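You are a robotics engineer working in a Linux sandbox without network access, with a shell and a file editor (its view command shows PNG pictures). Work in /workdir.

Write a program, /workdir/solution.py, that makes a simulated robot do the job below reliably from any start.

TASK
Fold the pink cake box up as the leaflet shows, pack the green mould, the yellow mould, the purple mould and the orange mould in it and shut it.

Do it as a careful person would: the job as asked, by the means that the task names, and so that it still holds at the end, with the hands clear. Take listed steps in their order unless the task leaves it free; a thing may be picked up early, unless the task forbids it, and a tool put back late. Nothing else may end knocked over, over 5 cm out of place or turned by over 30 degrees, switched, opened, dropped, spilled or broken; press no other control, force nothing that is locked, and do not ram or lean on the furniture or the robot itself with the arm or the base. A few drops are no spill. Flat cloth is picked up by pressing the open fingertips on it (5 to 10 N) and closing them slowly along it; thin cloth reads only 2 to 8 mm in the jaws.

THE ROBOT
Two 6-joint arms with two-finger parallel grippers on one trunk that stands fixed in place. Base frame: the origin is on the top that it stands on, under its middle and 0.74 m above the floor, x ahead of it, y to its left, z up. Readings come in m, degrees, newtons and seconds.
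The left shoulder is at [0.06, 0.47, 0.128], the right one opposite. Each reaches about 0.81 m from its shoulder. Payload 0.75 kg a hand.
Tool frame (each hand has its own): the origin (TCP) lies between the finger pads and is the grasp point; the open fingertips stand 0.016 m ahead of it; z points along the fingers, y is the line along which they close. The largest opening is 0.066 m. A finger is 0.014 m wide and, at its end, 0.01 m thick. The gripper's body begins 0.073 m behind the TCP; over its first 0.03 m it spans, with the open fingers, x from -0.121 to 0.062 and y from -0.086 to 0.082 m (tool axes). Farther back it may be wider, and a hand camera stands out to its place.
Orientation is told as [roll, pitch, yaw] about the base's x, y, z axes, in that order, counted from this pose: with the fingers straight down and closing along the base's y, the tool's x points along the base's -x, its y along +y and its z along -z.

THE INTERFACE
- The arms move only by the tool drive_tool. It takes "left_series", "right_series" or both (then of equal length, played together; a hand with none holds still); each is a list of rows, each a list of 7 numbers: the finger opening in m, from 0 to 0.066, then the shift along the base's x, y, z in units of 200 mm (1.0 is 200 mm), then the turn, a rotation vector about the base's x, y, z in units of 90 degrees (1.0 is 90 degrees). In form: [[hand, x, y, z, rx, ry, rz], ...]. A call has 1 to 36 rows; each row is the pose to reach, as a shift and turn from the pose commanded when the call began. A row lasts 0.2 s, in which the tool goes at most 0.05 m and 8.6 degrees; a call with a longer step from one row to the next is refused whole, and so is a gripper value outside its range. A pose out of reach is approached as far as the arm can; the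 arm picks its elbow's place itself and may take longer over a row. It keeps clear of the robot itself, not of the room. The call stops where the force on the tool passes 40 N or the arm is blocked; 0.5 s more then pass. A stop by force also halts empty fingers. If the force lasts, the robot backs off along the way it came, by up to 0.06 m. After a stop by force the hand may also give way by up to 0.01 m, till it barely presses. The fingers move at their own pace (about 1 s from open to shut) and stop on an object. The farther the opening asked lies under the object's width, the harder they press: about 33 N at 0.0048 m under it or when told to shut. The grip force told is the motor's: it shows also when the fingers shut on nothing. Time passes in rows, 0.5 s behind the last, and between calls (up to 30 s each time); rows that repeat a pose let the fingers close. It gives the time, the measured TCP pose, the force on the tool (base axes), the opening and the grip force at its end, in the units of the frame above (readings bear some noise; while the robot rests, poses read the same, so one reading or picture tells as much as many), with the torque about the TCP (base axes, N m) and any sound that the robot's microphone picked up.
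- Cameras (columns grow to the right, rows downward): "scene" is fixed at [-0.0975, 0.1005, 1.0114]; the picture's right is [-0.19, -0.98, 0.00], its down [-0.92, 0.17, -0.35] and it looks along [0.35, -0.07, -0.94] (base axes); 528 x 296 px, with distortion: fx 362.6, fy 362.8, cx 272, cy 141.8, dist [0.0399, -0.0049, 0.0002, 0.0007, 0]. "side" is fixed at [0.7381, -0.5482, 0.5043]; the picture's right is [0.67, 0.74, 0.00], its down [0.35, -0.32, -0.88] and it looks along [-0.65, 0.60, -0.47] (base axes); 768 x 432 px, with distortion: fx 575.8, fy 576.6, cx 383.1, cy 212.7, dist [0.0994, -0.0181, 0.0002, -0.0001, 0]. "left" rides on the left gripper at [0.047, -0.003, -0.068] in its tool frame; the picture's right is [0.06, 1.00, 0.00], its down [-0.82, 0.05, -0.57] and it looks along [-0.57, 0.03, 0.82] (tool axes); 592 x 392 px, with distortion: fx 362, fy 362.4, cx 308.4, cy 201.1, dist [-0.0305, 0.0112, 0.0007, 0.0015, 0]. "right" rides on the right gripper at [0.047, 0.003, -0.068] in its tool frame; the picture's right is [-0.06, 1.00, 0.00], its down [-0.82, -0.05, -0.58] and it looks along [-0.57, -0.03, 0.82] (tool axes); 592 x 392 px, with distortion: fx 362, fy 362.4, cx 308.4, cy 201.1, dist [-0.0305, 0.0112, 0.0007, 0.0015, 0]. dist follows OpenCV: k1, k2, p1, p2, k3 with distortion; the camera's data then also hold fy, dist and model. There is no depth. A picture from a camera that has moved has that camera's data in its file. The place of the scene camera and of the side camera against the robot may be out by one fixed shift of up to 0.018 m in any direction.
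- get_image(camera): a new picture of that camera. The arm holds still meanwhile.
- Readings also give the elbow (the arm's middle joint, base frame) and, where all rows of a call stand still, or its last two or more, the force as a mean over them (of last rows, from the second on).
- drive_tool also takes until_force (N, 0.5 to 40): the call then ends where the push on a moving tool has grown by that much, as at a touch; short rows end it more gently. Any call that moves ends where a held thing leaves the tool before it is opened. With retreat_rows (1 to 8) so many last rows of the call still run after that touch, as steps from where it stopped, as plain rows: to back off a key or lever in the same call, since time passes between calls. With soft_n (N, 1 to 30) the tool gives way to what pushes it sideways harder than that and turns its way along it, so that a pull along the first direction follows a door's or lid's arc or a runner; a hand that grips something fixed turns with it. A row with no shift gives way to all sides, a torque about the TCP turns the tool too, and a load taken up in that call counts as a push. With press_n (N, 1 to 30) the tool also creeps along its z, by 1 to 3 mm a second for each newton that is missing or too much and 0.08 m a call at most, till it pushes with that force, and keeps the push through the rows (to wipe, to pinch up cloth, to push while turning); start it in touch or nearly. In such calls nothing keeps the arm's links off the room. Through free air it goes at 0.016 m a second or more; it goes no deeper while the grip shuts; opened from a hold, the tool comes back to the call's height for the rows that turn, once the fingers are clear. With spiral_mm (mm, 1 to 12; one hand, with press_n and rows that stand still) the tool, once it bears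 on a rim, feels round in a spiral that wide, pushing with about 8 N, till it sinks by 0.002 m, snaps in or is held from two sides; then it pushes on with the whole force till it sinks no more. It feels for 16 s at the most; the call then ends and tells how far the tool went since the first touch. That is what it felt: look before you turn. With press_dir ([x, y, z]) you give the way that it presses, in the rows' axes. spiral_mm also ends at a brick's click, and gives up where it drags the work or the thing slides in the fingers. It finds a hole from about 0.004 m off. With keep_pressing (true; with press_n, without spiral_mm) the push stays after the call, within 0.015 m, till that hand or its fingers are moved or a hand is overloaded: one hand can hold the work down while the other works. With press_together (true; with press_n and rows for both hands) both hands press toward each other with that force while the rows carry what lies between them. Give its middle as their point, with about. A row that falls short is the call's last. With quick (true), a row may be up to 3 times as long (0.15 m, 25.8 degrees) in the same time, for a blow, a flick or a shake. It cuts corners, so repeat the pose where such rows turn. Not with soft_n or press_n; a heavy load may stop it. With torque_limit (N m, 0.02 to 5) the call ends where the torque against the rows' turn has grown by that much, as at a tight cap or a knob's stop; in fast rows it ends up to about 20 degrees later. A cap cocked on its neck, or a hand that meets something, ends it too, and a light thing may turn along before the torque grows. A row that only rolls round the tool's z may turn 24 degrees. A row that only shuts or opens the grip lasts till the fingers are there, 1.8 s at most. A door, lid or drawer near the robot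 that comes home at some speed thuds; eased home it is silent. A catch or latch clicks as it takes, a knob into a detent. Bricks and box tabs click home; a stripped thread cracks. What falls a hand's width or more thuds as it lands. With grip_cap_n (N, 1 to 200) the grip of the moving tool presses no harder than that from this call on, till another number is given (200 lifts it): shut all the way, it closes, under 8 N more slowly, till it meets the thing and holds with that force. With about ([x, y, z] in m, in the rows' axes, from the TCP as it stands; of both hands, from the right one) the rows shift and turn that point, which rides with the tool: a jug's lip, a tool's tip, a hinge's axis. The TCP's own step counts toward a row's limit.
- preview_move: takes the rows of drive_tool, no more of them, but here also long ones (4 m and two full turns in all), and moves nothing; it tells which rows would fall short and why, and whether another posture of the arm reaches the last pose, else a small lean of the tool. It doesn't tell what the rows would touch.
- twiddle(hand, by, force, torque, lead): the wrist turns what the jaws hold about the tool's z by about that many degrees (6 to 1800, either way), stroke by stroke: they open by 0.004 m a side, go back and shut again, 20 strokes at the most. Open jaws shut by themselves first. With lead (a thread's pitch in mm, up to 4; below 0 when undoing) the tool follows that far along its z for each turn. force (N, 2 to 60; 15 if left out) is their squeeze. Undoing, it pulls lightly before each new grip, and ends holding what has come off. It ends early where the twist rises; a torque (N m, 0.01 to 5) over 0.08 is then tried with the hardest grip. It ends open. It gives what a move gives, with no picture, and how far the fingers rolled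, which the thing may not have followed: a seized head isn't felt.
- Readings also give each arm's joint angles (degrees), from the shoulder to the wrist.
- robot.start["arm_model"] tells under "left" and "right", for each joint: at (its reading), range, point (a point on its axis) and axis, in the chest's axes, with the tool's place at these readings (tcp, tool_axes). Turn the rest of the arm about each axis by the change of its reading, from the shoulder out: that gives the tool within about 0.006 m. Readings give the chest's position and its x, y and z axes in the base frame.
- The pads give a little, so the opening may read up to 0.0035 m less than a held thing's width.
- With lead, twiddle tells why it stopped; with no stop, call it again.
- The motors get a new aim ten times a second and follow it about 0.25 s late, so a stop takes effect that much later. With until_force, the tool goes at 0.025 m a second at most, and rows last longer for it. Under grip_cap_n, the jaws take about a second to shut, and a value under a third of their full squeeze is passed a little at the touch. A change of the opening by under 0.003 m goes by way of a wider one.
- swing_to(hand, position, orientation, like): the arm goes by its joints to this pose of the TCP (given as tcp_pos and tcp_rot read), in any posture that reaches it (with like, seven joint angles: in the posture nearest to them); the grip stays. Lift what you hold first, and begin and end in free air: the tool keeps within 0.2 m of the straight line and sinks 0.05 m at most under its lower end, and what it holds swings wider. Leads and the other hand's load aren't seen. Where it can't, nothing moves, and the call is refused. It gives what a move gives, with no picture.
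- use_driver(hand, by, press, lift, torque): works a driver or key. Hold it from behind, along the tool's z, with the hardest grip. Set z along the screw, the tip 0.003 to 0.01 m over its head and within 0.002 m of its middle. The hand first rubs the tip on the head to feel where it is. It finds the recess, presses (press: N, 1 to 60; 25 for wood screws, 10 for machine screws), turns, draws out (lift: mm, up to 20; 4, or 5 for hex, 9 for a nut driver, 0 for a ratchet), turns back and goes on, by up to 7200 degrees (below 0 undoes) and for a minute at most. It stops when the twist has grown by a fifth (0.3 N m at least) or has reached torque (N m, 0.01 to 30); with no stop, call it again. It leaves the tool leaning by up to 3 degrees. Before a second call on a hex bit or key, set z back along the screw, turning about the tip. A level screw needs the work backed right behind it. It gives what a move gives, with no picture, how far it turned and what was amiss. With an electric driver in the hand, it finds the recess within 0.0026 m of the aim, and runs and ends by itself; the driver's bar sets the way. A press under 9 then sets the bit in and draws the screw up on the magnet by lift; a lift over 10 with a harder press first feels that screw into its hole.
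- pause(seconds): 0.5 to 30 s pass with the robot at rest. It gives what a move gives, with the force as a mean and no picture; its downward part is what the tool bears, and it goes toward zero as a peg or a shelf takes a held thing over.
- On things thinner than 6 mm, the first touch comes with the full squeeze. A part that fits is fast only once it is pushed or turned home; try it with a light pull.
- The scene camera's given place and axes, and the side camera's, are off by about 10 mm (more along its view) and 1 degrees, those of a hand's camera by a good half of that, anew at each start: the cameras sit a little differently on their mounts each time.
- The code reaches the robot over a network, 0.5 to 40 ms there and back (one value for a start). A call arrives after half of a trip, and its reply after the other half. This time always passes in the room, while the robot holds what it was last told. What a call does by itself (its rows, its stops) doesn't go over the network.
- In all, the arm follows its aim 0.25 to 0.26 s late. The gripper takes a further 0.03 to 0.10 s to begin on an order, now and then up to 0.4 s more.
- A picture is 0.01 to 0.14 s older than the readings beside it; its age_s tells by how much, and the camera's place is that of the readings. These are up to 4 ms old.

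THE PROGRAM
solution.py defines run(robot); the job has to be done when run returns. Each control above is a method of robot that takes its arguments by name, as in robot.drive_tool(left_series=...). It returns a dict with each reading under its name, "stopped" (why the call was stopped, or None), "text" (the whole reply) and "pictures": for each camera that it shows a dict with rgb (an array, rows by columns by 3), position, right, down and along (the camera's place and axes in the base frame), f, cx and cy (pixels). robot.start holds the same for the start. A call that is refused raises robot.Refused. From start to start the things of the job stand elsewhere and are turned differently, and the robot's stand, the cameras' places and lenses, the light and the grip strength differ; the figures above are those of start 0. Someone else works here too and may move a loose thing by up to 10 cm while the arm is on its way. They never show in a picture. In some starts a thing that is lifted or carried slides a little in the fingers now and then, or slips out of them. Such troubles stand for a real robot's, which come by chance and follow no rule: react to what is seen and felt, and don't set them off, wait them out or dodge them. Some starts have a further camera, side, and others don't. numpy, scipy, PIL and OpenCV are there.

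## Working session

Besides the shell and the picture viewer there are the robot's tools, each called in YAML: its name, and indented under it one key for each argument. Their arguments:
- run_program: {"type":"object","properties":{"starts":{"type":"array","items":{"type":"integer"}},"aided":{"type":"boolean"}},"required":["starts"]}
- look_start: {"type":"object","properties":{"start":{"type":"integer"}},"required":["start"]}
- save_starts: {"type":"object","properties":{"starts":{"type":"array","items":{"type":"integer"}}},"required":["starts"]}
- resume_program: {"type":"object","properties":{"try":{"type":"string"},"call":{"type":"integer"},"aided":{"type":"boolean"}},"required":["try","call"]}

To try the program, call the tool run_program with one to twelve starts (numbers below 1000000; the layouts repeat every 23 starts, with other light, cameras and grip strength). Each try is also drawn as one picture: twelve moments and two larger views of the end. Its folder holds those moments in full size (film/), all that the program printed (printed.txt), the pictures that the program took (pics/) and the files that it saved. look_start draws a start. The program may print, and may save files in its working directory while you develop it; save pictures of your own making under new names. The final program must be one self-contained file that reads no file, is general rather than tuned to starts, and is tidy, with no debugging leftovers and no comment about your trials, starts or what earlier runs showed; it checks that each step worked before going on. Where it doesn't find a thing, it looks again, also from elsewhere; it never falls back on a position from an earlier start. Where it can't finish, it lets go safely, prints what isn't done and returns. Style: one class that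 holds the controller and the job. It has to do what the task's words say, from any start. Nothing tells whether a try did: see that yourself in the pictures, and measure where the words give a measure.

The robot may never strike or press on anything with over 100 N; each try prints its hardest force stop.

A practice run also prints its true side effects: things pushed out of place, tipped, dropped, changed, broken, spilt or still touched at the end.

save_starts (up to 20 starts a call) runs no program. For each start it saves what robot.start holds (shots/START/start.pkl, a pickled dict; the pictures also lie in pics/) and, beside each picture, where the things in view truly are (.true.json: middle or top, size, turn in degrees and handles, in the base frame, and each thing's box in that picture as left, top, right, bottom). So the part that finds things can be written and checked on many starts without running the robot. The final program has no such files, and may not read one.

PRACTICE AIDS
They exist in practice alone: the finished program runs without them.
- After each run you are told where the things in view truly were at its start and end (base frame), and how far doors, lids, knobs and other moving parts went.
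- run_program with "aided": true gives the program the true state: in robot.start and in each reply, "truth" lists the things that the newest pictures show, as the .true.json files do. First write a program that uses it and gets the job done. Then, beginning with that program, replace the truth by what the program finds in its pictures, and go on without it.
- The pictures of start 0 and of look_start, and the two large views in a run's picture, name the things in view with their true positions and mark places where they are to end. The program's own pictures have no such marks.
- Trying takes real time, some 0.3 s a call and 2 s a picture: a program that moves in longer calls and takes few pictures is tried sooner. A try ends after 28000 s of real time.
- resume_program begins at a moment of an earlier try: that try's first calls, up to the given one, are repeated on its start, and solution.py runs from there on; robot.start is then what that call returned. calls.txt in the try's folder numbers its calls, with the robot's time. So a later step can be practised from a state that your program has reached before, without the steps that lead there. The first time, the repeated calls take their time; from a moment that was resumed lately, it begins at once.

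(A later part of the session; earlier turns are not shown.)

```bash
cd /workdir/dev; ls -la; cat geo.py
```

```text
total 10260
drwxr-xr-x 3 agent agent    4096 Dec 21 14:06 .
drwxr-xr-x 8 agent agent    4096 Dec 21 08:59 ..
-rw-r--r-- 1 agent agent   12139 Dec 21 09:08 al.pkl
-rw-r--r-- 1 agent agent    9930 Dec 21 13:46 core.py
-rw-r--r-- 1 agent agent    3438 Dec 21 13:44 dbg.py
-rw-r--r-- 1 agent agent    2271 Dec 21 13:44 dry.py
-rw-r--r-- 1 agent agent     954 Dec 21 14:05 e.py
-rw-r--r-- 1 agent agent     754 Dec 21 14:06 e2.py
-rw-r--r-- 1 agent agent    4123 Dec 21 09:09 edge.py
-rw-r--r-- 1 agent agent    1559 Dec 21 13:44 exp1.py
-rw-r--r-- 1 agent agent    2486 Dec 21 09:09 fitk.py
-rw-r--r-- 1 agent agent    6719 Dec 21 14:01 geo.py
-rw-r--r-- 1 agent agent    9170 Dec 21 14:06 job.py
-rw-r--r-- 1 agent agent    2203 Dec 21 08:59 kin.py
-rw-r--r-- 1 agent agent    1168 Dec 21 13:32 latch_ok.py
-rw-r--r-- 1 agent agent    1869 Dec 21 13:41 lay.py
-rw-r--r-- 1 agent agent      97 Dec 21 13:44 mk.sh
-rw-r--r-- 1 agent agent 9840128 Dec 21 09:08 mos.npy
-rw-r--r-- 1 agent agent    3159 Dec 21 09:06 mosaic.py
drwxr-xr-x 2 agent agent    4096 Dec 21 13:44 old
-rw-r--r-- 1 agent agent  535514 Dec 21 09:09 poses.pkl
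-rw-r--r-- 1 agent agent    1021 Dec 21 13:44 probe.py
-rw-r--r-- 1 agent agent     593 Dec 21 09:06 showmos.py
-rw-r--r-- 1 agent agent    1208 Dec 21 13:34 tedge.py
-rw-r--r-- 1 agent agent    1663 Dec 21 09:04 vis.py
import numpy as np, cv2, time, pickle
from itertools import product
from scipy.spatial.transform import Rotation
UP=np.array([0,0,1.]); SIDE={'left':1,'right':-1}; TIP=.016; DOWN=np.diag([-1.,1.,-1.])
def sind(a): return np.sin(np.radians(a))
def cosd(a): return np.cos(np.radians(a))
def unit(v): return np.asarray(v,float)/np.linalg.norm(v)
def rv(v): return cv2.Rodrigues(np.asarray(v,float))[0]
def turn(ax,deg): return rv(np.asarray(ax,float)*np.radians(deg))
def logR(R): return Rotation.from_matrix(R).as_rotvec()
def Rz(d): return turn(UP,d)
def rpy2R(o): return Rotation.from_euler('xyz',o,degrees=True).as_matrix()@DOWN
def R2rpy(R): return Rotation.from_matrix(R@DOWN).as_euler('xyz',degrees=True)
def frame(z,y):
    z=unit(z); y=unit(y-z*(np.asarray(y)@z)); return np.c_[np.cross(y,z),y,z]
def tilt(az,deg,roll=0):
    """the hand's body leans by deg toward azimuth az; roll 0: rail level, mount on top"""
    return Rz(az+180)@turn([0,1,0],-deg)@DOWN@Rz(roll)
J6=[0,1,3,4,5,6]
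class Arm:
    def __init__(s,start,hand):
        m=start['arm_model'][hand]; P=np.array(m['point'])+start['chest position']; s.sg=SIDE[hand]
        s.sh=P[1]; s.l1=np.linalg.norm(P[3]-P[1]); s.l2=np.linalg.norm(P[5]-P[3]); s.l3=np.linalg.norm(np.array(m['tcp'])-m['point'][5])
        s.l1,s.l2,s.l3=np.hypot(.3,.06),round(s.l2,3),round(s.l3,3)
        s.lim=np.radians(np.array(m['range'])[J6]); s.b=np.arctan2(.06,.3)
    def fk(s,q,full=False):
        R1=rv([0,0,-s.sg*q[0]]); y=R1[:,1]; el=s.sh+s.l1*(R1@[np.sin(q[1]+s.b),0,np.cos(q[1]+s.b)])
        R3=R1@rv([0,q[1]+q[2],0]); wr=el+s.l2*R3[:,2]; R4=R3@rv([0,0,-s.sg*q[3]]); R=R4@rv([0,q[4],0])@rv([0,0,-s.sg*q[5]]); p=wr+s.l3*R[:,2]
        if full: return p,R,np.array([s.sh,s.sh,el,wr,wr,wr]),np.array([-s.sg*UP,y,y,-s.sg*R3[:,2],R4[:,1],-s.sg*R[:,2]])
        return p,R
    def jac(s,q):
        p,R,P,A=s.fk(q,True); return np.r_[np.cross(A,p-P).T,A.T]
    def ik(s,p,R,near=None,flip=False):
        w=p-s.l3*R[:,2]-s.sh; az=np.arctan2(w[1],w[0]); d=min(np.linalg.norm(w),s.l1+s.l2-1e-6)
        up=np.arctan2(np.hypot(w[0],w[1]),w[2])-np.arccos(np.clip((s.l1**2+d*d-s.l2**2)/(2*s.l1*d),-1,1))
        fo=up+np.arccos((d*d-s.l1**2-s.l2**2)/(2*s.l1*s.l2)); M=(rv([0,0,az])@rv([0,fo,0])).T@R
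        a,b,c=np.arctan2(M[1,2],M[0,2]),np.arccos(np.clip(M[2,2],-1,1)),np.arctan2(M[2,1],-M[2,0])
        Q=np.array([[-s.sg*az,up-s.b,fo-up+s.b,-s.sg*(a+k*np.pi),b*(1-2*k),-s.sg*(c+k*np.pi)] for k in(0,1)])
        if near is None: return (Q[int(flip)]+np.pi)%(2*np.pi)-np.pi
        Q=near+(Q-near+np.pi)%(2*np.pi)-np.pi; return Q[np.abs(Q-near).sum(1).argmin()]
    def margin(s,q):
        return np.degrees(min((q-s.lim[:,0]).min(),(s.lim[:,1]-q).min(),abs(q[4])-.1,(q[2]-s.b-.2)*.7))
# ---- shapes (mm)
def hand_boxes(g):
    B=[(-36,36,-45,45,-122,-89),(-22,22,-86,86,-122,-89),(36,62,-13,13,-102,-74),(-121,-70,-23,23,-150,-92),(-70,-20,-15,15,-160,-135),(-30,30,-33,33,-245,-122)]
    for a,b,x,y in((0,14,8,10),(14,28,13,10.5),(28,44,19,15),(44,62,26,21),(62,89,30,25)):
        B+=[(-x,x,g/2,g/2+y,-b,-a),(-x,x,-g/2-y,-g/2,-b,-a)]
    return np.array(B,float).reshape(-1,3,2)/1e3
def box_points(B,step=.018):
    out=[];idx=[]
    for i,b in enumerate(B):
        G=np.stack(np.meshgrid(*[np.linspace(l,h,2+int((h-l)/step)) for l,h in b]),-1).reshape(-1,3)
        G=G[((G==b[:,0])|(G==b[:,1])).any(1)]; out.append(G); idx+=[i]*len(G)
    return np.vstack(out),np.array(idx)
HP,HI=box_points(hand_boxes(0))
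def hand_points(p,R,g,skip=0):
    P=HP.copy(); f=HI>=6; P[f,1]+=np.where(HI[f]%2,-1,1)*g/2
    return p+P[(HI<6)|(HI>=6+2*skip)]@R.T
def to_boxes(P,p,R,B):
    X=((P-p)@R)[:,None]; d=np.maximum(B[None,:,:,0]-X,X-B[None,:,:,1]); return np.where(d.max(2)<0,d.max(2),np.linalg.norm(np.maximum(d,0),axis=2)).min()
def to_segment(P,a,b):
    t=np.clip((P-a)@(b-a)/((b-a)@(b-a)),0,1); return np.linalg.norm(P-a-t[:,None]*(b-a),axis=1).min()
def rect(x0,x1,y0,y1): return [(x0,y0),(x1,y0),(x1,y1),(x0,y1)]
PANELS={'base':(None,(0,0),(1,0),rect(-54,54,-108,108)),'front':('base',(54.1,0),(1,0),rect(54,110.5,-105,105)),'back':('base',(-54.1,0),(-1,0),rect(-110.5,-54,-105,105)),
 'lid':('back',(-110.5,0),(-1,0),rect(-215,-110.5,-97,97)),'tuck':('lid',(-215,0),(-1,0),[(-215,93),(-247,93),(-260,88),(-265,75),(-265,-75),(-260,-88),(-247,-93),(-215,-93)])}
for k,n in((1,'+'),(-1,'-')):
    f=lambda P,j=1:[(j*x,k*y) for x,y in P]
    ear=[(57.7,105),(108.3,105),(107,130),(93,154),(61.5,154),(57.7,150.5)]
    PANELS.update({'fear'+n:('front',(0,105*k),(0,k),f(ear)),'bear'+n:('back',(0,105*k),(0,k),f(ear,-1)),'outer'+n:('base',(0,108.2*k),(0,k),f(rect(-55.6,55.6,108.2,164.3))),
     'top'+n:('outer'+n,(0,164.3*k),(0,k),f(rect(-51.5,51.5,164.3,171.1))),'inner'+n:('top'+n,(0,171.1*k),(0,k),f([(-51.5,171.1),(51.5,171.1),(49,226.5),(-49,226.5)])),
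     'wing'+n:('lid',(0,97*k),(0,k),f([(-113,97),(-113.7,104),(-117,112),(-123,119.5),(-136,130),(-157,143),(-191,143),(-209,97)]))})
def placed(c,B,ang):
    """for each panel (R,t): flat box-frame point (m) -> world"""
    T={}
    for n,(par,H,u,_) in PANELS.items():
        if par is None: T[n]=(B,c); continue
        H=np.array([*H,1.5])/1e3; Q=turn(np.cross([*u,0],UP),ang.get(n,0)); R,t=T[par]; T[n]=(R@Q,t+R@(H-Q@H))
    return T
EDGES={}
for n,v in PANELS.items():
    V=np.array(v[3])/1e3; E=np.roll(V,-1,0)-V; N=np.c_[E[:,1],-E[:,0]]/np.linalg.norm(E,axis=1)[:,None]; N*=np.sign(((V-V.mean(0))*N).sum(1))[:,None]; EDGES[n]=(N,(V*N).sum(1))
def to_panels(P,T,skip=()):
    best=(9,'')
    for n,(R,t) in T.items():
        if n in skip: continue
        X=(P-t)@R; d=np.hypot(np.maximum((X[:,:2]@EDGES[n][0].T-EDGES[n][1]).max(1),0),np.maximum(np.abs(X[:,2]-.0015)-.0015,0)).min()
        best=min(best,(d,n))
    return best
FINGERS=np.array([(x*np.interp(d,[10,28,44,62],[7,13,19,26]),y*np.interp(d,[26,44,62],[10,15,21]),-d) for d in range(0,63,2) for x,y in product((-1,0,1),repeat=2) if x or y])/1e3
def tangent(T,name,xy,Q):
    """where the shut fingertips must be to touch the panel's outer face, at its point xy"""
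    R,t=T[name]; p=t+R@[xy[0]/1e3,xy[1]/1e3,0]; X=(p+FINGERS@Q.T-t)@R
    return p-R[:,2]*X[(X[:,:2]@EDGES[name][0].T-EDGES[name][1]).max(1)<.001,2].max()
if __name__=='__main__':
    import kin
    for n in(0,5,11):
        st=pickle.load(open(f'/workdir/shots/{n}/start.pkl','rb'))
        for h in SIDE:
            A=Arm(st,h); K=kin.Kin(st,h); q=K.q0+np.random.randn(6)*.3
            p,R=A.fk(q); p2,R2=K.fk(q); q2=A.ik(np.array(st[h+'_tcp_pos']),rpy2R(st[h+'_tcp_rot']))
            print(h,A.sh,A.l2,A.l3,((p-p2)*1e3).round(1),np.degrees(logR(R@R2.T)).round(2),np.abs(A.ik(p,R)-q).max().round(5),np.degrees(q2-K.q0).round(2))
    print(tilt(90,30).round(2),len(HP))
```

```bash
cd /workdir/dev; cat core.py
```

```text
import sys
DRY='kin' in sys.modules
L,R='left','right'; OTHER={L:R,R:L}; SG={1:'+',-1:'-'}; HAND={1:L,-1:R}
def span(a,b,step): return np.linspace(a,b,2+int(abs(b-a)/step))[1:]
class Trouble(Exception): pass
class Hinge:
    """point H, flap direction u at 0 deg, n the way it folds; lengths in mm"""
    def __init__(s,H,u,n,side=1,lean=0):
        s.H=np.array(H,float); s.u=np.array(u,float); s.n=np.array(n,float); s.ax=np.cross(s.u,s.n); s.side=side; s.lean=lean
    def pt(s,r,z,w=0): return s.H+(s.u*r+s.n*z+s.ax*w)/1e3
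    def d(s,t): return s.u*cosd(t)+s.n*sind(t)
    def R(s,t,lean=None): return turn(s.ax,t)@turn(s.u,s.lean if lean is None else lean)@frame(-s.n,s.u*s.side)
    def wp(s,r,z,t,g,at=0,f=0,shut=False,w=0,lean=None):
        """at: -1 inner finger's face, +1 outer finger's face at (r,z)"""
        return (s.pt(r,z,w)-s.d(t)*at*g/2e3,s.R(t,lean),0 if shut else g/1e3,np.array([0,0,-f]) if np.isscalar(f) else f)
    def on(s,r,a,g,**k): return s.wp(r*cosd(a),1.5+r*sind(a),a-90,g,**k)
def arc(p,R,H,ax,a,g=0,step=10):
    return [(H+turn(ax,b)@(p-H),turn(ax,b)@R,g) for b in np.linspace(0,a,2+int(abs(a)/step))[1:]]
class Ctl:
    KP=np.array([110,265,227,40,40,15.])
    def __init__(s,robot,start=None):
        s.rb=robot; s.r=robot.start; s.A={h:Arm(start or s.r,h) for h in SIDE}
        s.off={h:np.zeros(6) for h in SIDE}; s.gap={h:s.r[h+'_finger_gap'] for h in SIDE}; s.dirn={h:np.zeros(6) for h in SIDE}; s.F={h:np.zeros(3) for h in SIDE}
        s.cmd={h:None for h in SIDE}; s.q={}; s.ang={}; s.moulds=[]; s.take(s.r)
    def init(s):
        for h in SIDE: s.q[h]=s.qnow(h)
    def qnow(s,h): return s.A[h].ik(np.array(s.r[h+'_tcp_pos']),rpy2R(s.r[h+'_tcp_rot']),np.radians(np.array(s.r[h+'_joint angles'])[J6]))+s.off[h]
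    def tip(s,h,q): p,R=s.A[h].fk(q); return p+TIP*R[:,2],R
    def pose(s,h): return s.tip(h,s.qnow(h))
    def aim(s,h): return s.tip(h,s.q[h])
    def ik(s,h,p,R,near=None): return s.A[h].ik(p-TIP*R[:,2],R,near)
    def motor(s,h,q,d,f):
        p,R,P,A=s.A[h].fk(q,True)
        ms=[(1,.79,P[1]+.74*(P[2]-P[1])),(2,.32,P[2]+.53*(P[3]-P[2])),(3,.41,P[3]-.05*unit(P[3]-P[2])),(4,.115,P[4]+.047*R[:,2]),(5,.6,p+R@[-.028,0,-.095])]
        t=np.array([sum(A[j]@np.cross(c-P[j],[0,0,-9.81*m]) for k,m,c in ms if k>=j) if j in(1,2) else 0 for j in range(6)])
        band=np.array([.28,.35,.35,.2,.22,.3])+.052*np.abs(t)
        return s.A[h].fk(q-s.off[h]+np.radians(band*d-.16*t)+np.cross(A,p+TIP*R[:,2]-P)@f/s.KP)
    def take(s,r):
        if 'time' in r: s.r=r
        return r
    def sync(s,h):
        p,R=s.motor(h,s.q[h],s.dirn[h],s.F[h])
        s.take(s.rb.swing_to(hand=h,position=p.tolist(),orientation=R2rpy(R).tolist(),like=np.insert(np.degrees(s.q[h]-s.off[h]),2,0).tolist())); s.cmd[h]=(p,R)
    def track(s,h,way,v,w):
        p0,R0=s.aim(h); g0=s.gap[h]; f0=s.F[h]; q=s.q[h]; out=[]
        for wp in way:
            p,R,g=wp[:3]; f=np.asarray(wp[3],float) if len(wp)>3 else np.zeros(3)
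            p=p0 if p is None else np.asarray(p,float); R=R0 if R is None else R; g=g0 if g is None else g
            a=logR(R@R0.T); n=max(1,int(np.ceil(max(np.linalg.norm(p-p0)/(v*.2),np.degrees(np.linalg.norm(a))/(w*.2),abs(g-g0)/.012,np.linalg.norm(f-f0)/5)-1e-6)))
            for t in np.arange(1,n+1)/n:
                q=s.ik(h,p0+t*(p-p0),rv(a*t)@R0,q); out.append((q,g0+t*(g-g0),f0+t*(f-f0)))
            p0,R0,g0,f0=p,R,g,f
        m=min(s.A[h].margin(o[0]-s.off[h]) for o in out)
        if m<2: print('  !! joint margin',h,round(m,1))
        return out
    def go(s,left=None,right=None,v=.08,w=35,hold=0,**kw):
        T={h:s.track(h,way,v,w) for h,way in((L,left),(R,right)) if way}; n=max(map(len,T.values()))
        for h,t in T.items():
            if len(t)<n:
                rows=np.array([np.r_[q,g,f] for q,g,f in[(s.q[h],s.gap[h],s.F[h])]+t]); x=np.linspace(0,len(t),n+1)[1:]
                T[h]=[(r[:6],r[6],r[7:]) for r in np.array([np.interp(x,range(len(rows)),c) for c in rows.T]).T]
        return s.play(T,hold,**kw)
    def play(s,T,hold=0,**kw):
        n=max(len(t) for t in T.values())+hold; C={}
        for h,t in T.items():
            if s.cmd[h] is None: s.sync(h)
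            q=s.q[h]; d=s.dirn[h]; C[h]=[]
            for q1,g,f in t+[t[-1]]*(n-len(t)):
                d=np.clip(d+(q1-q)/np.radians(.1),-1,1); q=q1; C[h].append((*s.motor(h,q,d,f),g,q,d,f))
        i=0
        while i<n:
            r=s.take(s.rb.drive_tool(**{h+'_series':[[float(np.clip(g,0,.066)),*((p-s.cmd[h][0])/.2).tolist(),*(logR(R@s.cmd[h][1].T)/(np.pi/2)).tolist()] for p,R,g,*_ in C[h][i:i+36]] for h in C},**kw))
            why=r['stopped']; i=min(n,i+(int(why.split('row')[1].split()[0]) if why else 36))
            for h in C: p,R,s.gap[h],s.q[h],s.dirn[h],s.F[h]=C[h][i-1]; s.cmd[h]=(p,R)
            for h in C:
                if h+' hand out of reach' in r.get('text',''): s.cmd[h]=s.cmd[h] if why else s.sync(h) or s.cmd[h]
            if why:
                for h in C:
                    if 'left the tool' not in why: s.q[h]=s.qnow(h); s.dirn[h]=np.zeros(6); s.F[h]=np.zeros(3)
                    s.sync(h)
                if 'left the tool' not in why: s.cmd={h:None for h in SIDE}; raise Trouble(why)
        return True
    def clear(s,h,q,g,ang=None,skip=0,but=(),other=True):
        p,R=s.tip(h,q); P=hand_points(p,R,g,skip); J=s.A[h].fk(q,True)[2]; arm=J[2]+np.linspace(0,1,12)[:,None]*(J[3]-J[2]); T=placed(s.c,s.B,s.ang if ang is None else ang); pole=(np.zeros(3),np.array([-.03,0,.5]))
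        out=[(np.hypot(np.maximum(P[:,0]-s.edge,0),np.maximum(P[:,2],0)).min(),'table'),to_panels(P,T,but),(min(to_segment(P,*pole)-.02,to_segment(arm,*pole)-.05,to_segment(P,pole[0],.05*UP)-.04),'pole'),
             (to_segment(P,s.A[h].sh-[0,0,.12],s.A[h].sh)-.085,'foot'),(to_panels(arm,T)[0]-.03,'arm-box'),
             (np.maximum((P[:,0]-s.edge+.43)*sind(55)+P[:,2]*cosd(55),P[:,2]-.26).min(),'leaflet')]
        out+=[(np.hypot(np.maximum(np.linalg.norm(P[:,:2]-m[:2],axis=1)-.022,0),np.maximum(P[:,2]-m[2]-.011,0)).min(),'mould') for m in s.moulds if 'mould' not in but]
        if other:
            o=OTHER[h]; Jo=s.A[o].fk(s.q[o],True)[2]
            out+=[(to_boxes(P,*s.aim(o),hand_boxes(s.gap[o])),'hand'),(to_segment(P,Jo[2],Jo[3])-.035,'arm'),(to_boxes(arm,*s.aim(o),hand_boxes(s.gap[o]))-.035,'forearm')]
        return min(out)
    def rate(s,h,way,angs=None,skip=2,but=(),other=True):
        q=None; m=99; c=(9,'')
        for i,wp in enumerate(way):
            q=s.ik(h,wp[0],wp[1],q); m=min(m,s.A[h].margin(q-s.off[h])); c=min(c,s.clear(h,q,wp[2],angs and {**s.ang,**angs[i]},skip,but,other))
        return round(m),round(c[0]*1e3),c[1]
    def choose(s,tag,h,make,options,enough=(12,12),**k):
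        best=None
        for o in options:
            r=s.rate(h,make(*o),**k); v=min(r[0]/enough[0],r[1]/enough[1])
            if best is None or v>best[0]: best=(v,o,r)
            if v>=1: break
        if DRY or best[0]<.6: print('   ',tag,h,*best[1:],'!!'*int(best[0]<.5))
        return best[1]
    def travel(s,h,wp):
        a=s.q[h]; b=s.ik(h,*wp[:2]); g=wp[2]; lim=s.A[h].lim+s.off[h][:,None]; best=None
        def up(q,z):
            p,R=s.tip(h,q); r=s.ik(h,np.r_[p[:2],max(z,p[2])],R,q); r[2]=max(r[2],.5); return np.clip(r,lim[:,0]+.05,lim[:,1]-.05)
        ends=[(s.tip(h,q)[0],s.clear(h,q,x)[0]-.002) for q,x in((a,s.gap[h]),(b,g))]
        def slack(q,x): c=s.clear(h,q,x); return c[0]-min(.02,*[e+.15*np.linalg.norm(s.tip(h,q)[0]-p) for p,e in ends]),c[1]
        def routes():
            for z in(0,.06,.1,.15,.2,.26,.32): yield[a,up(a,z),up(b,z),b]
            for x,y,z in((.36,.3,.15),(.36,.3,.28),(.2,.3,.28),(.3,.2,.33)):
                m=s.ik(h,np.array([x,y*SIDE[h],z]),DOWN)
                for za,zb in product((0,.1,z),repeat=2): yield[a,up(a,za),m,up(b,zb),b]
        for V in routes():
            Q=[];G=[]; last=len(V)-2
            for k,(u,v) in enumerate(zip(V,V[1:])):
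                (p0,R0),(p1,R1)=s.tip(h,u),s.tip(h,v); n=int(np.ceil(max(np.linalg.norm(p1-p0)/.045,np.abs(v-u).max()/.26,np.linalg.norm(logR(R1@R0.T))/.26)-1e-6))
                if n: T=np.arange(1,n+2)/(n+1); Q+=list(u+(v-u)*((T+(1-np.cos(np.pi*T))/2)/2)[:,None]); G+=list(s.gap[h]+(g-s.gap[h])*(T if k==1 else 0*T+(k>0)))
            if not Q: return
            c=(9,'')
            for u,v,x in zip([a]+Q,Q,G):
                c=min(c,*[slack(u+(v-u)*t,x) for t in(.33,.67,1)])
                if best and c[0]<=best[0][0]: break
            if best is None or c[0]>best[0][0]: best=(c,Q,G)
            if c[0]>=0: break
        c,Q,G=best
        if c[0]<0: print('  !! travel clearance',h,c)
        G[-1]=g; s.play({h:[(q,x,np.zeros(3)) for q,x in zip(Q,G)]},quick=True)
    def pic(s,c): return s.take(s.rb.get_image(camera=c))['pictures'][c]
    def W(s,x,y,z): return s.c+s.B@np.array([x,y,z])/1e3
    def HG(s,x,y,u,**k): return Hinge(s.W(x,y,0),s.B@[*u,0],UP,**k)
    def back(s,h,d,g):
        s.go(**{h:[(None,None,g)]}); p,R=s.aim(h); s.go(**{h:[(p-R[:,2]*d,R,g)]},v=.15)
    def park(s,h): s.travel(h,(np.array([.33,SIDE[h]*.34,.2]),DOWN,.066))
    def holdway(s,x,y,az,t,roll,P=14,z=3):
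        R=s.B@tilt(az,t,roll); p=s.W(x,y,z+(7*abs(cosd(roll))+10*abs(sind(roll)))*sind(t))
        return [(p+[0,0,.014],R,0),(p,R,0),(p,R,0,[0,0,-P])]
    def hold(s,h,options,P=14,rise=.014,**k):
        way=s.holdway(*s.choose('hold',h,lambda *o:s.holdway(*o)[1:2],options,**k),P=P); s.travel(h,(way[1][0]+rise*UP,*way[1][1:])); s.go(**{h:way[1:]},v=.04)
    def chk(s,tag,h,way,**k):
        r=s.rate(h,way,**k)
        if DRY or r[0]<8 or r[1]<6: print('   ',tag,h,r,'!!'*int(r[0]<6 or r[1]<5))
    def do(s,h,way,**k): return s.go(**{h:way},**k)
    def wait(s,t): s.take(s.rb.pause(seconds=t))
    def unhold(s,h):
        p,R=s.aim(h); s.go(**{h:[(p,R,0),(p+[0,0,.015],R,0)]},v=.06)
    def guess(s,**a): s.ang.update({k.replace('P','+').replace('M','-'):v for k,v in a.items()})
```

```bash
cd /workdir/dev; cat job.py; cat dbg.py; cat e.py; cat mk.sh; cat dry.py
```

```text
ALL=list(PANELS)
class Job(Ctl):
    def yaw(s): return np.degrees(np.arctan2(s.B[1,0],s.B[0,0]))
    def drag(s,c,yaw,N=6):
        y0=s.yaw(); c0=s.c; W={}
        for k,h in sorted(HAND.items()):
            def make(x,y,t,roll):
                ps=[(c0+u*(c-c0)+Rz(y0+u*(yaw-y0))@np.array([x,k*y,3+10*sind(abs(t))])/1e3,Rz((y0+u*(yaw-y0))/2)@tilt(90*k,t,roll*k)) for u in np.linspace(0,1,7)]
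                return [(ps[0][0]+[0,0,.015],ps[0][1],0),(*ps[0],0),(*ps[0],0,[0,0,-N])]+[(p,Q,0,.3*N*unit(p-o[0])-N*UP) for (p,Q),o in zip(ps[1:],ps)]+[(*ps[-1],0),(ps[-1][0]+[0,0,.02],ps[-1][1],0)]
            W[h]=make(*s.choose('drag',h,make,[(x,y,t,90) for x,y in((-15,130),(25,115)) for t in(15,5,25)],other=False))
        for h in SIDE:
            if s.clear(OTHER[h],s.ik(OTHER[h],*W[OTHER[h]][0][:2]),0)[0]<.01 and h==L: s.park(h)
        for h in(R,L): s.travel(h,W[h][0])
        s.go(**{h:W[h][1:3] for h in W},v=.04); s.say('down',L,R)
        s.go(**{h:W[h][3:-2] for h in W},v=.05); s.say('dragged',L,R); s.go(**{h:W[h][-2:] for h in W},v=.05)
        s.c=c; s.B=Rz(yaw)
    def to_edge(s):
        yaw=np.interp(s.edge,[.26,.38],[20,0]); s.drag(np.array([s.edge-.016-(Rz(yaw)@[.0541,-.025,0])[0],-.13,0]),yaw); s.look('edge',('scene',L,R))
    def scoop(s,F,end,a,g,depth=20,**k):
        b=max(a,42); return F.wp(end*cosd(a)+1.5*sind(a)-depth*cosd(b),1.5+end*sind(a)-1.5*cosd(a)-depth*sind(b),b-90,g,1,**k)
    def front_wall(s,top=149,r=40):
        def make(lean,pinch):
            F=s.HG(54.1,-25,(1,0),side=-1,lean=lean)
            return [F.wp(74,14,-30,66,1),F.wp(66,-22,-35,66,1),F.wp(44,-22,-48,66,1)]+[s.scoop(F,56.5,a,g,lean=lean*min(1,(pinch-a)/30)) for a,g in((0,66),(16,60),(32,50),(42,34),(pinch-6,20),(pinch,12))]
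        lean,pinch=s.choose('scoop',R,make,[(0,54),(15,60),(25,66),(35,70)],but=ALL,other=False); way=make(lean,pinch); F=s.HG(54.1,-25,(1,0),side=-1)
        s.chk('overbend',R,[F.on(r,a,3) for a in span(pinch,130,15)],but=ALL,other=False)
        s.travel(R,way[0]); s.hold(L,[(38,45,110,t,0) for t in(30,38,45)],P=16); s.do(R,way[1:4],v=.06); s.say('under',L,R)
        s.do(R,way[4:],v=.05); s.say('swept',R); s.do(R,[F.on(r,pinch,3,shut=True)],hold=2); s.say('pinched',R); s.ang['front']=pinch
        s.unhold(L); s.travel(L,(s.W(0,230,110),s.B@tilt(90,15,90),0))
        s.do(R,[F.on(r,a,3,shut=True,f=3) for a in span(pinch,top,10)]); s.wait(12); s.say('top',R)
        s.do(R,[F.on(r,a,3,shut=True,f=2) for a in span(top,90,10)]); s.back(R,.04,.03); s.guess(front=88); s.look('front',('scene',L,R))
    def grab_front(s,h,P=8,a=89,y=50,sides=(-1,1),then=lambda w:[]):
        k=SIDE[h]
        def make(side,lean,y): F=s.HG(54.1,y*k,(1,0),side=side*k,lean=-lean*k); return [F.on(75,a,30),F.on(38,a,30),F.on(38,a,0),F.on(38,a,0,f=P)]
        way=make(*s.choose('grab',h,lambda *o:make(*o)[:2]+then(make(*o)[2]),[(j,*o) for j in sides for o in((20,y),(30,y+5),(38,y+10),(10,y))]))
        s.travel(h,way[0]); s.do(h,way[1:2]); s.do(h,way[2:3]); s.do(h,way[3:],hold=1); s.say('grabbed',h); s.ang['front']=a
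    def back_wall(s,top=150,lag=30,z=22):
        def make(lean,pinch):
            F=s.HG(-54.1,-20,(-1,0),side=1,lean=lean)
            def on(a): b=a-lag*max(0,a-110)/(top-110); return F.wp(161*cosd(a)+22*cosd(b),1.5+161*sind(a)+22*sind(b),b-90,0,lean=pinch)
            return [F.wp(219,26,-48,66,1),F.wp(183,26,-48,66,1)]+[s.scoop(F,211,a,g,28,lean=lean+(pinch-lean)*(a-18)/32) for a,g in((18,66),(26,56),(35,40),(42,26),(50,14))]+[on(a) for a in(50,65,80,95,110,120,130,138,145,top)]
        way=make(*s.choose('lid',R,make,[(a,b) for a in(-20,-32,-10) for b in(-20,-30,-40)],but=ALL,other=False))
        def tipped(w): return arc(*w[:2],s.W(0,229,0),s.B[:,0],-24)
        s.travel(R,way[0]); s.grab_front(L,P=2,sides=(1,),then=tipped); p,Q=s.aim(L); up=tipped((p,Q))
        s.do(L,up); s.say('tipped',L); s.do(R,way[1:2],v=.06); s.do(L,up[:1]+[(p,Q,0,-2*UP)]); s.back(L,.04,.03); s.say('rests',R)
        s.hold(L,[(10,150,90,t,0) for t in(35,28)],P=15,rise=.03); s.say('held',L); mark(s,'rests')
        s.do(R,way[2:7],v=.08); s.say('swept',R); s.do(R,way[7:8],hold=2); s.say('pinched',R); mark(s,'lid')
        s.do(R,way[8:12],v=.12); s.say('mid',R); s.do(R,way[12:],v=.12); s.say('top',R); s.guess(back=138,lid=15,tuck=-32); mark(s,'top')
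        s.unhold(L); s.say('unheld',R); over=[(-6,60,90,t,0) for t in(20,30,12)]; o=s.choose('press',L,lambda *o:s.holdway(*o,z=z)[1:2],over,but=['lid','back','wing+']); press=s.holdway(*o,z=z,P=12)
        s.travel(L,(press[1][0]+.04*UP,*press[1][1:])); s.do(L,press[1:],v=.04); s.say('pressed',L,R); s.pic('side'); s.wait(12); s.do(L,[press[1],(press[1][0]+.04*UP,*press[1][1:])]); s.park(L)
        s.do(R,way[-2:9:-1],v=.15); s.back(R,.045,.03); s.guess(back=88,lid=0,tuck=-10); s.park(R); s.look('back',('scene','side',L,R))
    def shift(s,h,c,yaw):
        p,Q=s.aim(h); f=s.F[h]; y0=s.yaw(); turn_=lambda u:Rz(u*(yaw-y0))
        s.do(h,[(p,Q,0,-2*UP)]+[(s.c+u*(c-s.c)+turn_(u)@(p-s.c),turn_(u)@Q,0,-2*UP) for u in(.25,.5,.75,1)]+[(None,None,0,f)]); s.c=np.array(c,float); s.B=Rz(yaw)
    def let_go(s,h):
        p,Q=s.aim(h); s.do(h,[(p,Q,0)]); s.back(h,.045,.03)
    def ear_way(s,name,k,az,lean,rho,top=160):
        j=1 if name=='fear' else -1; n=name+SG[k]; e0=s.ang.get(n,0)-14; way=[]; angs=[]
        for e in(e0,*span(e0,top,13),*span(top,66,24)):
            mix=lambda v:np.interp(e,[-40,0,50,100,150],np.resize(v,5)); Q=s.B@tilt(k*mix(az),mix(lean),180-k*mix(az))
            way.append((tangent(placed(s.c,s.B,{**s.ang,n:e}),n,(j*83,k*(105+mix(rho))),Q),Q,0)); angs.append({n:e})
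        out=lambda w:(w[0]-.045*w[1][:,2],w[1],0)
        return [(way[0][0]+s.B@[-.008*(j<0),0,.045],*way[0][1:])]+way+[out(way[-1])],angs[:1]+angs+angs[-1:]
    def ear(s,name,k):
        h=HAND[k]; n=name+SG[k]
        options=[(a,t,34) for a,t in((0,12),(40,16),(55,24))] if name=='fear' else [((a,min(a-12,78),50,28,5),(t,max(t-3,42),42,36,34),(42,42,40,36,35)) for a,t in((84,49),(88,46),(90,53),(78,52),(98,42),(108,38))]
        way,angs=s.ear_way(name,k,*s.choose(n,h,lambda *o:s.ear_way(name,k,*o)[0],options,but=[n],enough=(12,9),skip=3)); i=int(np.argmax([a[n] for a in angs]))+1
        s.travel(h,way[0]); s.do(h,way[1:i],v=.07); s.wait(3); s.say('ear over',h); s.do(h,way[i:],v=.1); s.ang[n]=88; s.say('ear free',h)
    def flap(s,th,ta,ia,d,off=1.5):
        """point on the outer face of the inner wall, d from its crease, and that wall's direction"""
        a=th+ta+ia; e=lambda x:np.array([cosd(x),sind(x)])
        return (*([0,1.5]+56.1*e(th)+6.8*e(th+ta)+d*e(a)+off*e(a-90)),a)
    def flap_up(s,k):
        h=HAND[k]; o=OTHER[h]; names=[n+SG[k] for n in('outer','top','inner')]
        def make(x,lean):
            F=s.HG(x,108.2*k,(0,k),side=k,lean=lean*k)
            def P(th,ta):
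                r,z,a=s.flap(th,ta,ta,28); t=np.clip(a-100,-46,-10); return F.wp(r+10*cosd(t),z+10*sind(t),t,0)
            return [F.wp(135,44,-48,0),F.wp(86,44,-48,0)]+[P(a,.35*a) for a in span(22,90,10)]+[P(90,45),F.wp(20,85,-10,0),F.wp(65,90,-10,0),F.wp(70,125,-10,0)]
        way=make(*s.choose('flap',h,make,[(8,12),(8,20),(15,12)],but=names)); s.travel(h,way[0])
        p,Q=s.aim(o); f=s.F[o]; far,a=(110,15) if s.ang.get('outer'+SG[-k],0)>25 else (229,12); up=arc(p,Q,s.W(0,-k*far,0),s.B[:,0],k*a); s.chk('lift',o,up,but=ALL,other=False)
        s.do(o,[(p,Q,0)]+up); s.say('lifted',o); s.do(h,way[1:2]); s.do(o,up[:-1][::-1]+[(p,Q,0),(p,Q,0,f*1.5)]); s.say('under',h,o)
        s.do(h,way[2:-3],v=.06); s.say('pushed',h,o); s.do(h,way[-3:],v=.12); s.do(o,[(p,Q,0,f)]); s.ang.update(zip(names,(45,32,10))); s.say('free',h)
    def roll(s,k):
        h=HAND[k]; names=[n+SG[k] for n in('outer','top','inner')]
        def make(x,lean):
            F=s.HG(x,108.2*k,(0,k),side=k,lean=lean*k)
            def P(th,ta): r,z,a=s.flap(th,ta,ta,28); return F.wp(r+10,z,0,64,-1)
            def D(a,t,out,ta=100,f=0): r,z,a=s.flap(90,ta,a-90-ta,47); return F.wp(r,z,t,min(64,(1.5+out-r)*cosd(t)+(58-z)*sind(t)),-1,f=f)
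            return [F.wp(92,122,0,64,-1),F.wp(92,72,0,64,-1)]+[P(a,.35*a) for a in(70,80,90)]+[P(90,40),F.wp(-35,70,0,64,-1),F.wp(-52,66,0,64,-1),
                    D(190,0,14,f=1),D(205,0,8,f=2),D(220,3,3,f=2),D(235,6,0,f=2),D(245,10,0,85),D(255,11,0,72),D(270,11,0,70)]
        way=make(*s.choose('roll',h,make,[(4,12),(6,16),(8,20)],but=names,enough=(10,8),skip=3))
        s.travel(h,way[0]); s.do(h,way[1:8],v=.06); s.say('over',h); s.do(h,way[8:12],v=.03); s.wait(8); s.say('held',h); s.do(h,way[12:14],v=.03); s.say('down',h)
        s.do(h,[(*way[14][:2],0)],hold=3); s.say('squeezed',h); mark(s,'squeezed'+SG[k])
        g=s.r[h+'_finger_gap']-.003; p=s.pose(h)[0]; Q=way[14][1]; s.do(h,[(p,Q,g,-3*UP)],hold=1)
        for i in range(3): s.do(h,[(p,Q,g+x*.0031,-3*UP) for x in np.linspace(i,i+1,9)[1:]]); s.say('ease',h)
        s.do(h,[(p,Q,.04)]); s.do(h,[(p-.06*Q[:,2],Q,.04)]); s.ang.update(zip(names,(90,80,100))); s.say('away')
    def spot(s,y,yaw=0): return np.array([min(.27,s.edge-.062-.06*sind(abs(yaw))),y,0]),yaw
    def swap(s,h,y=72):
        s.let_go(OTHER[h]); s.park(OTHER[h]); s.grab_front(h,y=y)
NAMES={'front':'front wall','back':'back wall','lid':'lid','tuck':'tuck flap'}
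for k,n in(('+','right '),('-','left ')): NAMES.update({'fear'+k:n+'front ear','bear'+k:n+'back ear','outer'+k:n+'outer wall','top'+k:n+'wall top','inner'+k:n+'inner wall','wing'+k:n+'lid wing'})
EDGE=[.348,.35,.354,.366,.352,.384,.3,.412,.314,.422,.336,.378,.266,.372,.358,.362,.38,.368,.416,.42,.362,.338,.356]
class Dbg(Job):
    quiet=(); tr=None; seen=(); nlog=0; shown={}
    def take(s,r):
        if 'time' in r: s.r=r
        if s.tr is None: s.tr={}
        if r.get('truth'):
            s.seen=[]; s.tm=[np.array(t['centre']) for t in r['truth'] if t['name']=='mould']
            for t in r['truth']:
                if t['name']=='pink cake box': s.bt=t
                for k,n in NAMES.items():
                    if t['name']=='pink cake box '+n: s.tr[k]=t['now']; s.seen.append(k)
        if r.get('stopped'): print('  STOP',r['stopped'][:85])
        for l in r.get('text','').splitlines():
            if any(w in l for w in('click','thud','sound','crack','out of reach')): print('  NOTE',l[:220].replace('approached as far as the arm can',''))
        return r
    def say(s,tag,*hs):
        if DRY: return
        o=f'{tag} t={s.r["time"]:.0f}'
        for h in hs: o+=f' {h[0].upper()}e{np.round((s.pose(h)[0]-s.aim(h)[0])*1e3,1)} F{np.round(s.r[h+"_wrist_force"])} g{s.r[h+"_finger_gap"]*1e3:.1f}'
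        ch=[k for k in s.seen if abs(s.tr[k]-s.shown.get(k,0))>.9]; s.shown={**s.shown,**{k:s.tr[k] for k in ch}}
        print(o,'| box %.0f %.0f y%.0f t%.0f'%(*np.array(s.bt['centre'][:2])*1e3,s.bt['yaw']-90,s.bt['tilt']),' '.join(f'{k}={s.tr[k]:.1f}' for k in ch))
    def look(s,tag='',cams=('scene',)):
        if DRY and hasattr(s,'c'): return
        log=dict(tag=tag,r={k:v for k,v in s.r.items() if k not in('pictures','truth')},pics={},truth={},ang=dict(s.ang),off=s.off); seen=set()
        for c in sorted(cams):
            r=s.take(s.rb.get_image(camera=c)); log['pics'][c]=r['pictures'][c]; log['truth'][c]=r.get('truth'); seen|=set(s.seen)
        s.seen=sorted(seen); s.c=np.array([*s.bt['centre'][:2],0]); s.B=Rz(s.bt['yaw']-90); s.ang.update({k:s.tr[k] for k in seen}); log['tr']=dict(s.tr); log['bt']=s.bt
        if not DRY: s.nlog+=1; pickle.dump(log,open(f'look{s.nlog:02d}.pkl','wb')); s.say('look '+tag)
def cal11(s):
    s.off={'right':np.radians([2.2,.25,.03,-3.5,-1.21,-.52]),'left':np.radians([1.85,-.84,-.29,-1.8,-2.37,.17])}
    s.off['right'][1:3]+=np.radians([-.04*4.8+.1,-.12*3.3-.1]); s.off['left'][1:3]+=np.radians([.09*7+.1,.06*3.4-.1]); s.init()
class Count:
    def __init__(s,rb): s.rb=rb; s.n=0; s.start=rb.start; s.Refused=rb.Refused
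    def __getattr__(s,k):
        def f(**a): s.n+=1; return getattr(s.rb,k)(**a)
        return f
def mark(s,name):
    if not DRY: pickle.dump({k:v for k,v in s.__dict__.items() if k not in('rb','A','r')}|{'n':s.rb.n},open(name+'.pkl','wb')); print('MARK',name,s.rb.n)
def begin(robot,run=None,name=None,start=11):
    if DRY: start=robot.start_no
    s=Dbg(Count(robot),pickle.load(open(f'/workdir/shots/{start}/start.pkl','rb')) if run else None); s.edge=EDGE[start%23]
    if DRY and not run: s.init()
    else: cal11(s)
    if name:
        d=pickle.load(open(f'/workdir/runs/{run}_start{start}/{name}.pkl','rb')); s.rb.n=d.pop('n'); s.__dict__.update(d)
        if DRY: s.cmd={h:None for h in SIDE}
    else: s.look('start'); s.moulds=s.tm
    return s
def run(robot):
    if DRY:
        s=begin(robot); yaw=np.interp(s.edge,[.26,.38],[20,0]); s.c=np.array([s.edge-.035-(Rz(yaw)@[.0541,-.025,0])[0],-.125,0]); s.B=Rz(yaw); s.guess(front=88,back=91,tuck=-11,fearP=-12,fearM=-12,bearP=-27,bearM=-27); s.park(L); s.park(R)
    else: s=begin(robot,'053','back'); s.guess(bearP=-27,fearP=-12)
    V=('scene','side')
    s.grab_front(L,y=72); s.shift(L,*s.spot(-.085,np.interp(s.edge,[.26,.34],[15,5]))); s.look('held',V); s.ear('bear',-1); s.ear('fear',-1); s.look('ears-',V); mark(s,'ears-')
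    s.swap(R); s.shift(R,*s.spot(-.085)); s.look('held',V); s.ear('bear',1); s.ear('fear',1); s.look('ears+',V); mark(s,'ears+')
    s.flap_up(1); s.shift(R,*s.spot(0)); s.look('flap+',V); mark(s,'flap+'); s.swap(L,50); s.look('held',V); s.flap_up(-1); s.look('flap-',V); mark(s,'flap-'); s.roll(-1); s.look('roll-',V); mark(s,'roll-')
    s.swap(R,50); s.look('held',V); s.roll(1); s.look('roll+',V); mark(s,'roll+')
cat geo.py core.py job.py dbg.py "$@" | sed '/^if __name__/,/^    print(tilt/d' > ../solution.py
"""kinematic dry run of solution.py: perfect robot, constant truth"""
import sys,pickle,json,runpy,numpy as np
from lay import things
from kin import Kin,R2rpy,rpy2R,rv,logR,J6
class Robot:
    class Refused(Exception): pass
    def __init__(s,n=11,angles={}):
        d=pickle.load(open(f'/workdir/shots/{n}/start.pkl','rb')); s.start=d; s.t=0; s.n=0; s.start_no=n
        tr=list({t['name']+str(t.get('centre')):t for t in things(n)}.values())
        b=[t for t in tr if t['name']=='pink cake box']
        d['truth']=b+[dict(name='pink cake box '+k,now=v) for k,v in angles.items()]+[t for t in tr if t['name']=='mould']
        s.K={h:Kin(d,h) for h in('left','right')}; s.q={h:s.K[h].q0.copy() for h in s.K}; s.g={h:.066 for h in s.K}; s.c={h:s.K[h].fk(s.q[h]) for h in s.K}
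    def reply(s):
        r=dict(s.start); r.pop('truth'); r['time']=round(s.t,1); r['stopped']=None; s.n+=1
        for h in s.K:
            p,R=s.K[h].fk(s.q[h]); r[h+'_tcp_pos']=p; r[h+'_tcp_rot']=R2rpy(R); r[h+'_joint angles']=np.insert(np.degrees(s.q[h]),2,0).tolist(); r[h+'_finger_gap']=s.g[h]
        return r
    def swing_to(s,hand,position,orientation,like):
        s.q[hand],e=s.K[hand].ik(np.array(position),rpy2R(orientation),np.radians(np.array(like)[J6])); s.c[hand]=(np.array(position),rpy2R(orientation)); s.t+=2.5; return s.reply()
    def drive_tool(s,**k):
        for h in s.K:
            p0,R0_=s.c[h]; a=np.zeros(7)
            for row in k.get(h+'_series',[]):
                row=np.array(row); p=p0+row[1:4]*.2; R=rv(row[4:]*np.pi/2)@R0_
                if np.linalg.norm(p-s.c[h][0])>.05*(3 if k.get("quick") else 1) or np.degrees(np.linalg.norm(logR(R@s.c[h][1].T)))>8.6*(3 if k.get("quick") else 1): print('!! REFUSED step',h,s.t)
                s.q[h],e=s.K[h].ik(p,R,s.q[h]); s.c[h]=(p,R); s.g[h]=row[0]
        s.t+=.5+.2*len(k.get('left_series') or k['right_series']); return s.reply()
    def get_image(s,camera): return {'pictures':{camera:s.start['pictures'][camera]},'truth':s.start['truth']}
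    def pause(s,seconds): s.t+=seconds; return s.reply()
if __name__=='__main__':
    for n in map(int,sys.argv[1:] or [11]):
        print('== start',n); rb=Robot(n); runpy.run_path('/workdir/solution.py')['run'](rb); print(round(rb.t),'s',rb.n,'calls')
```

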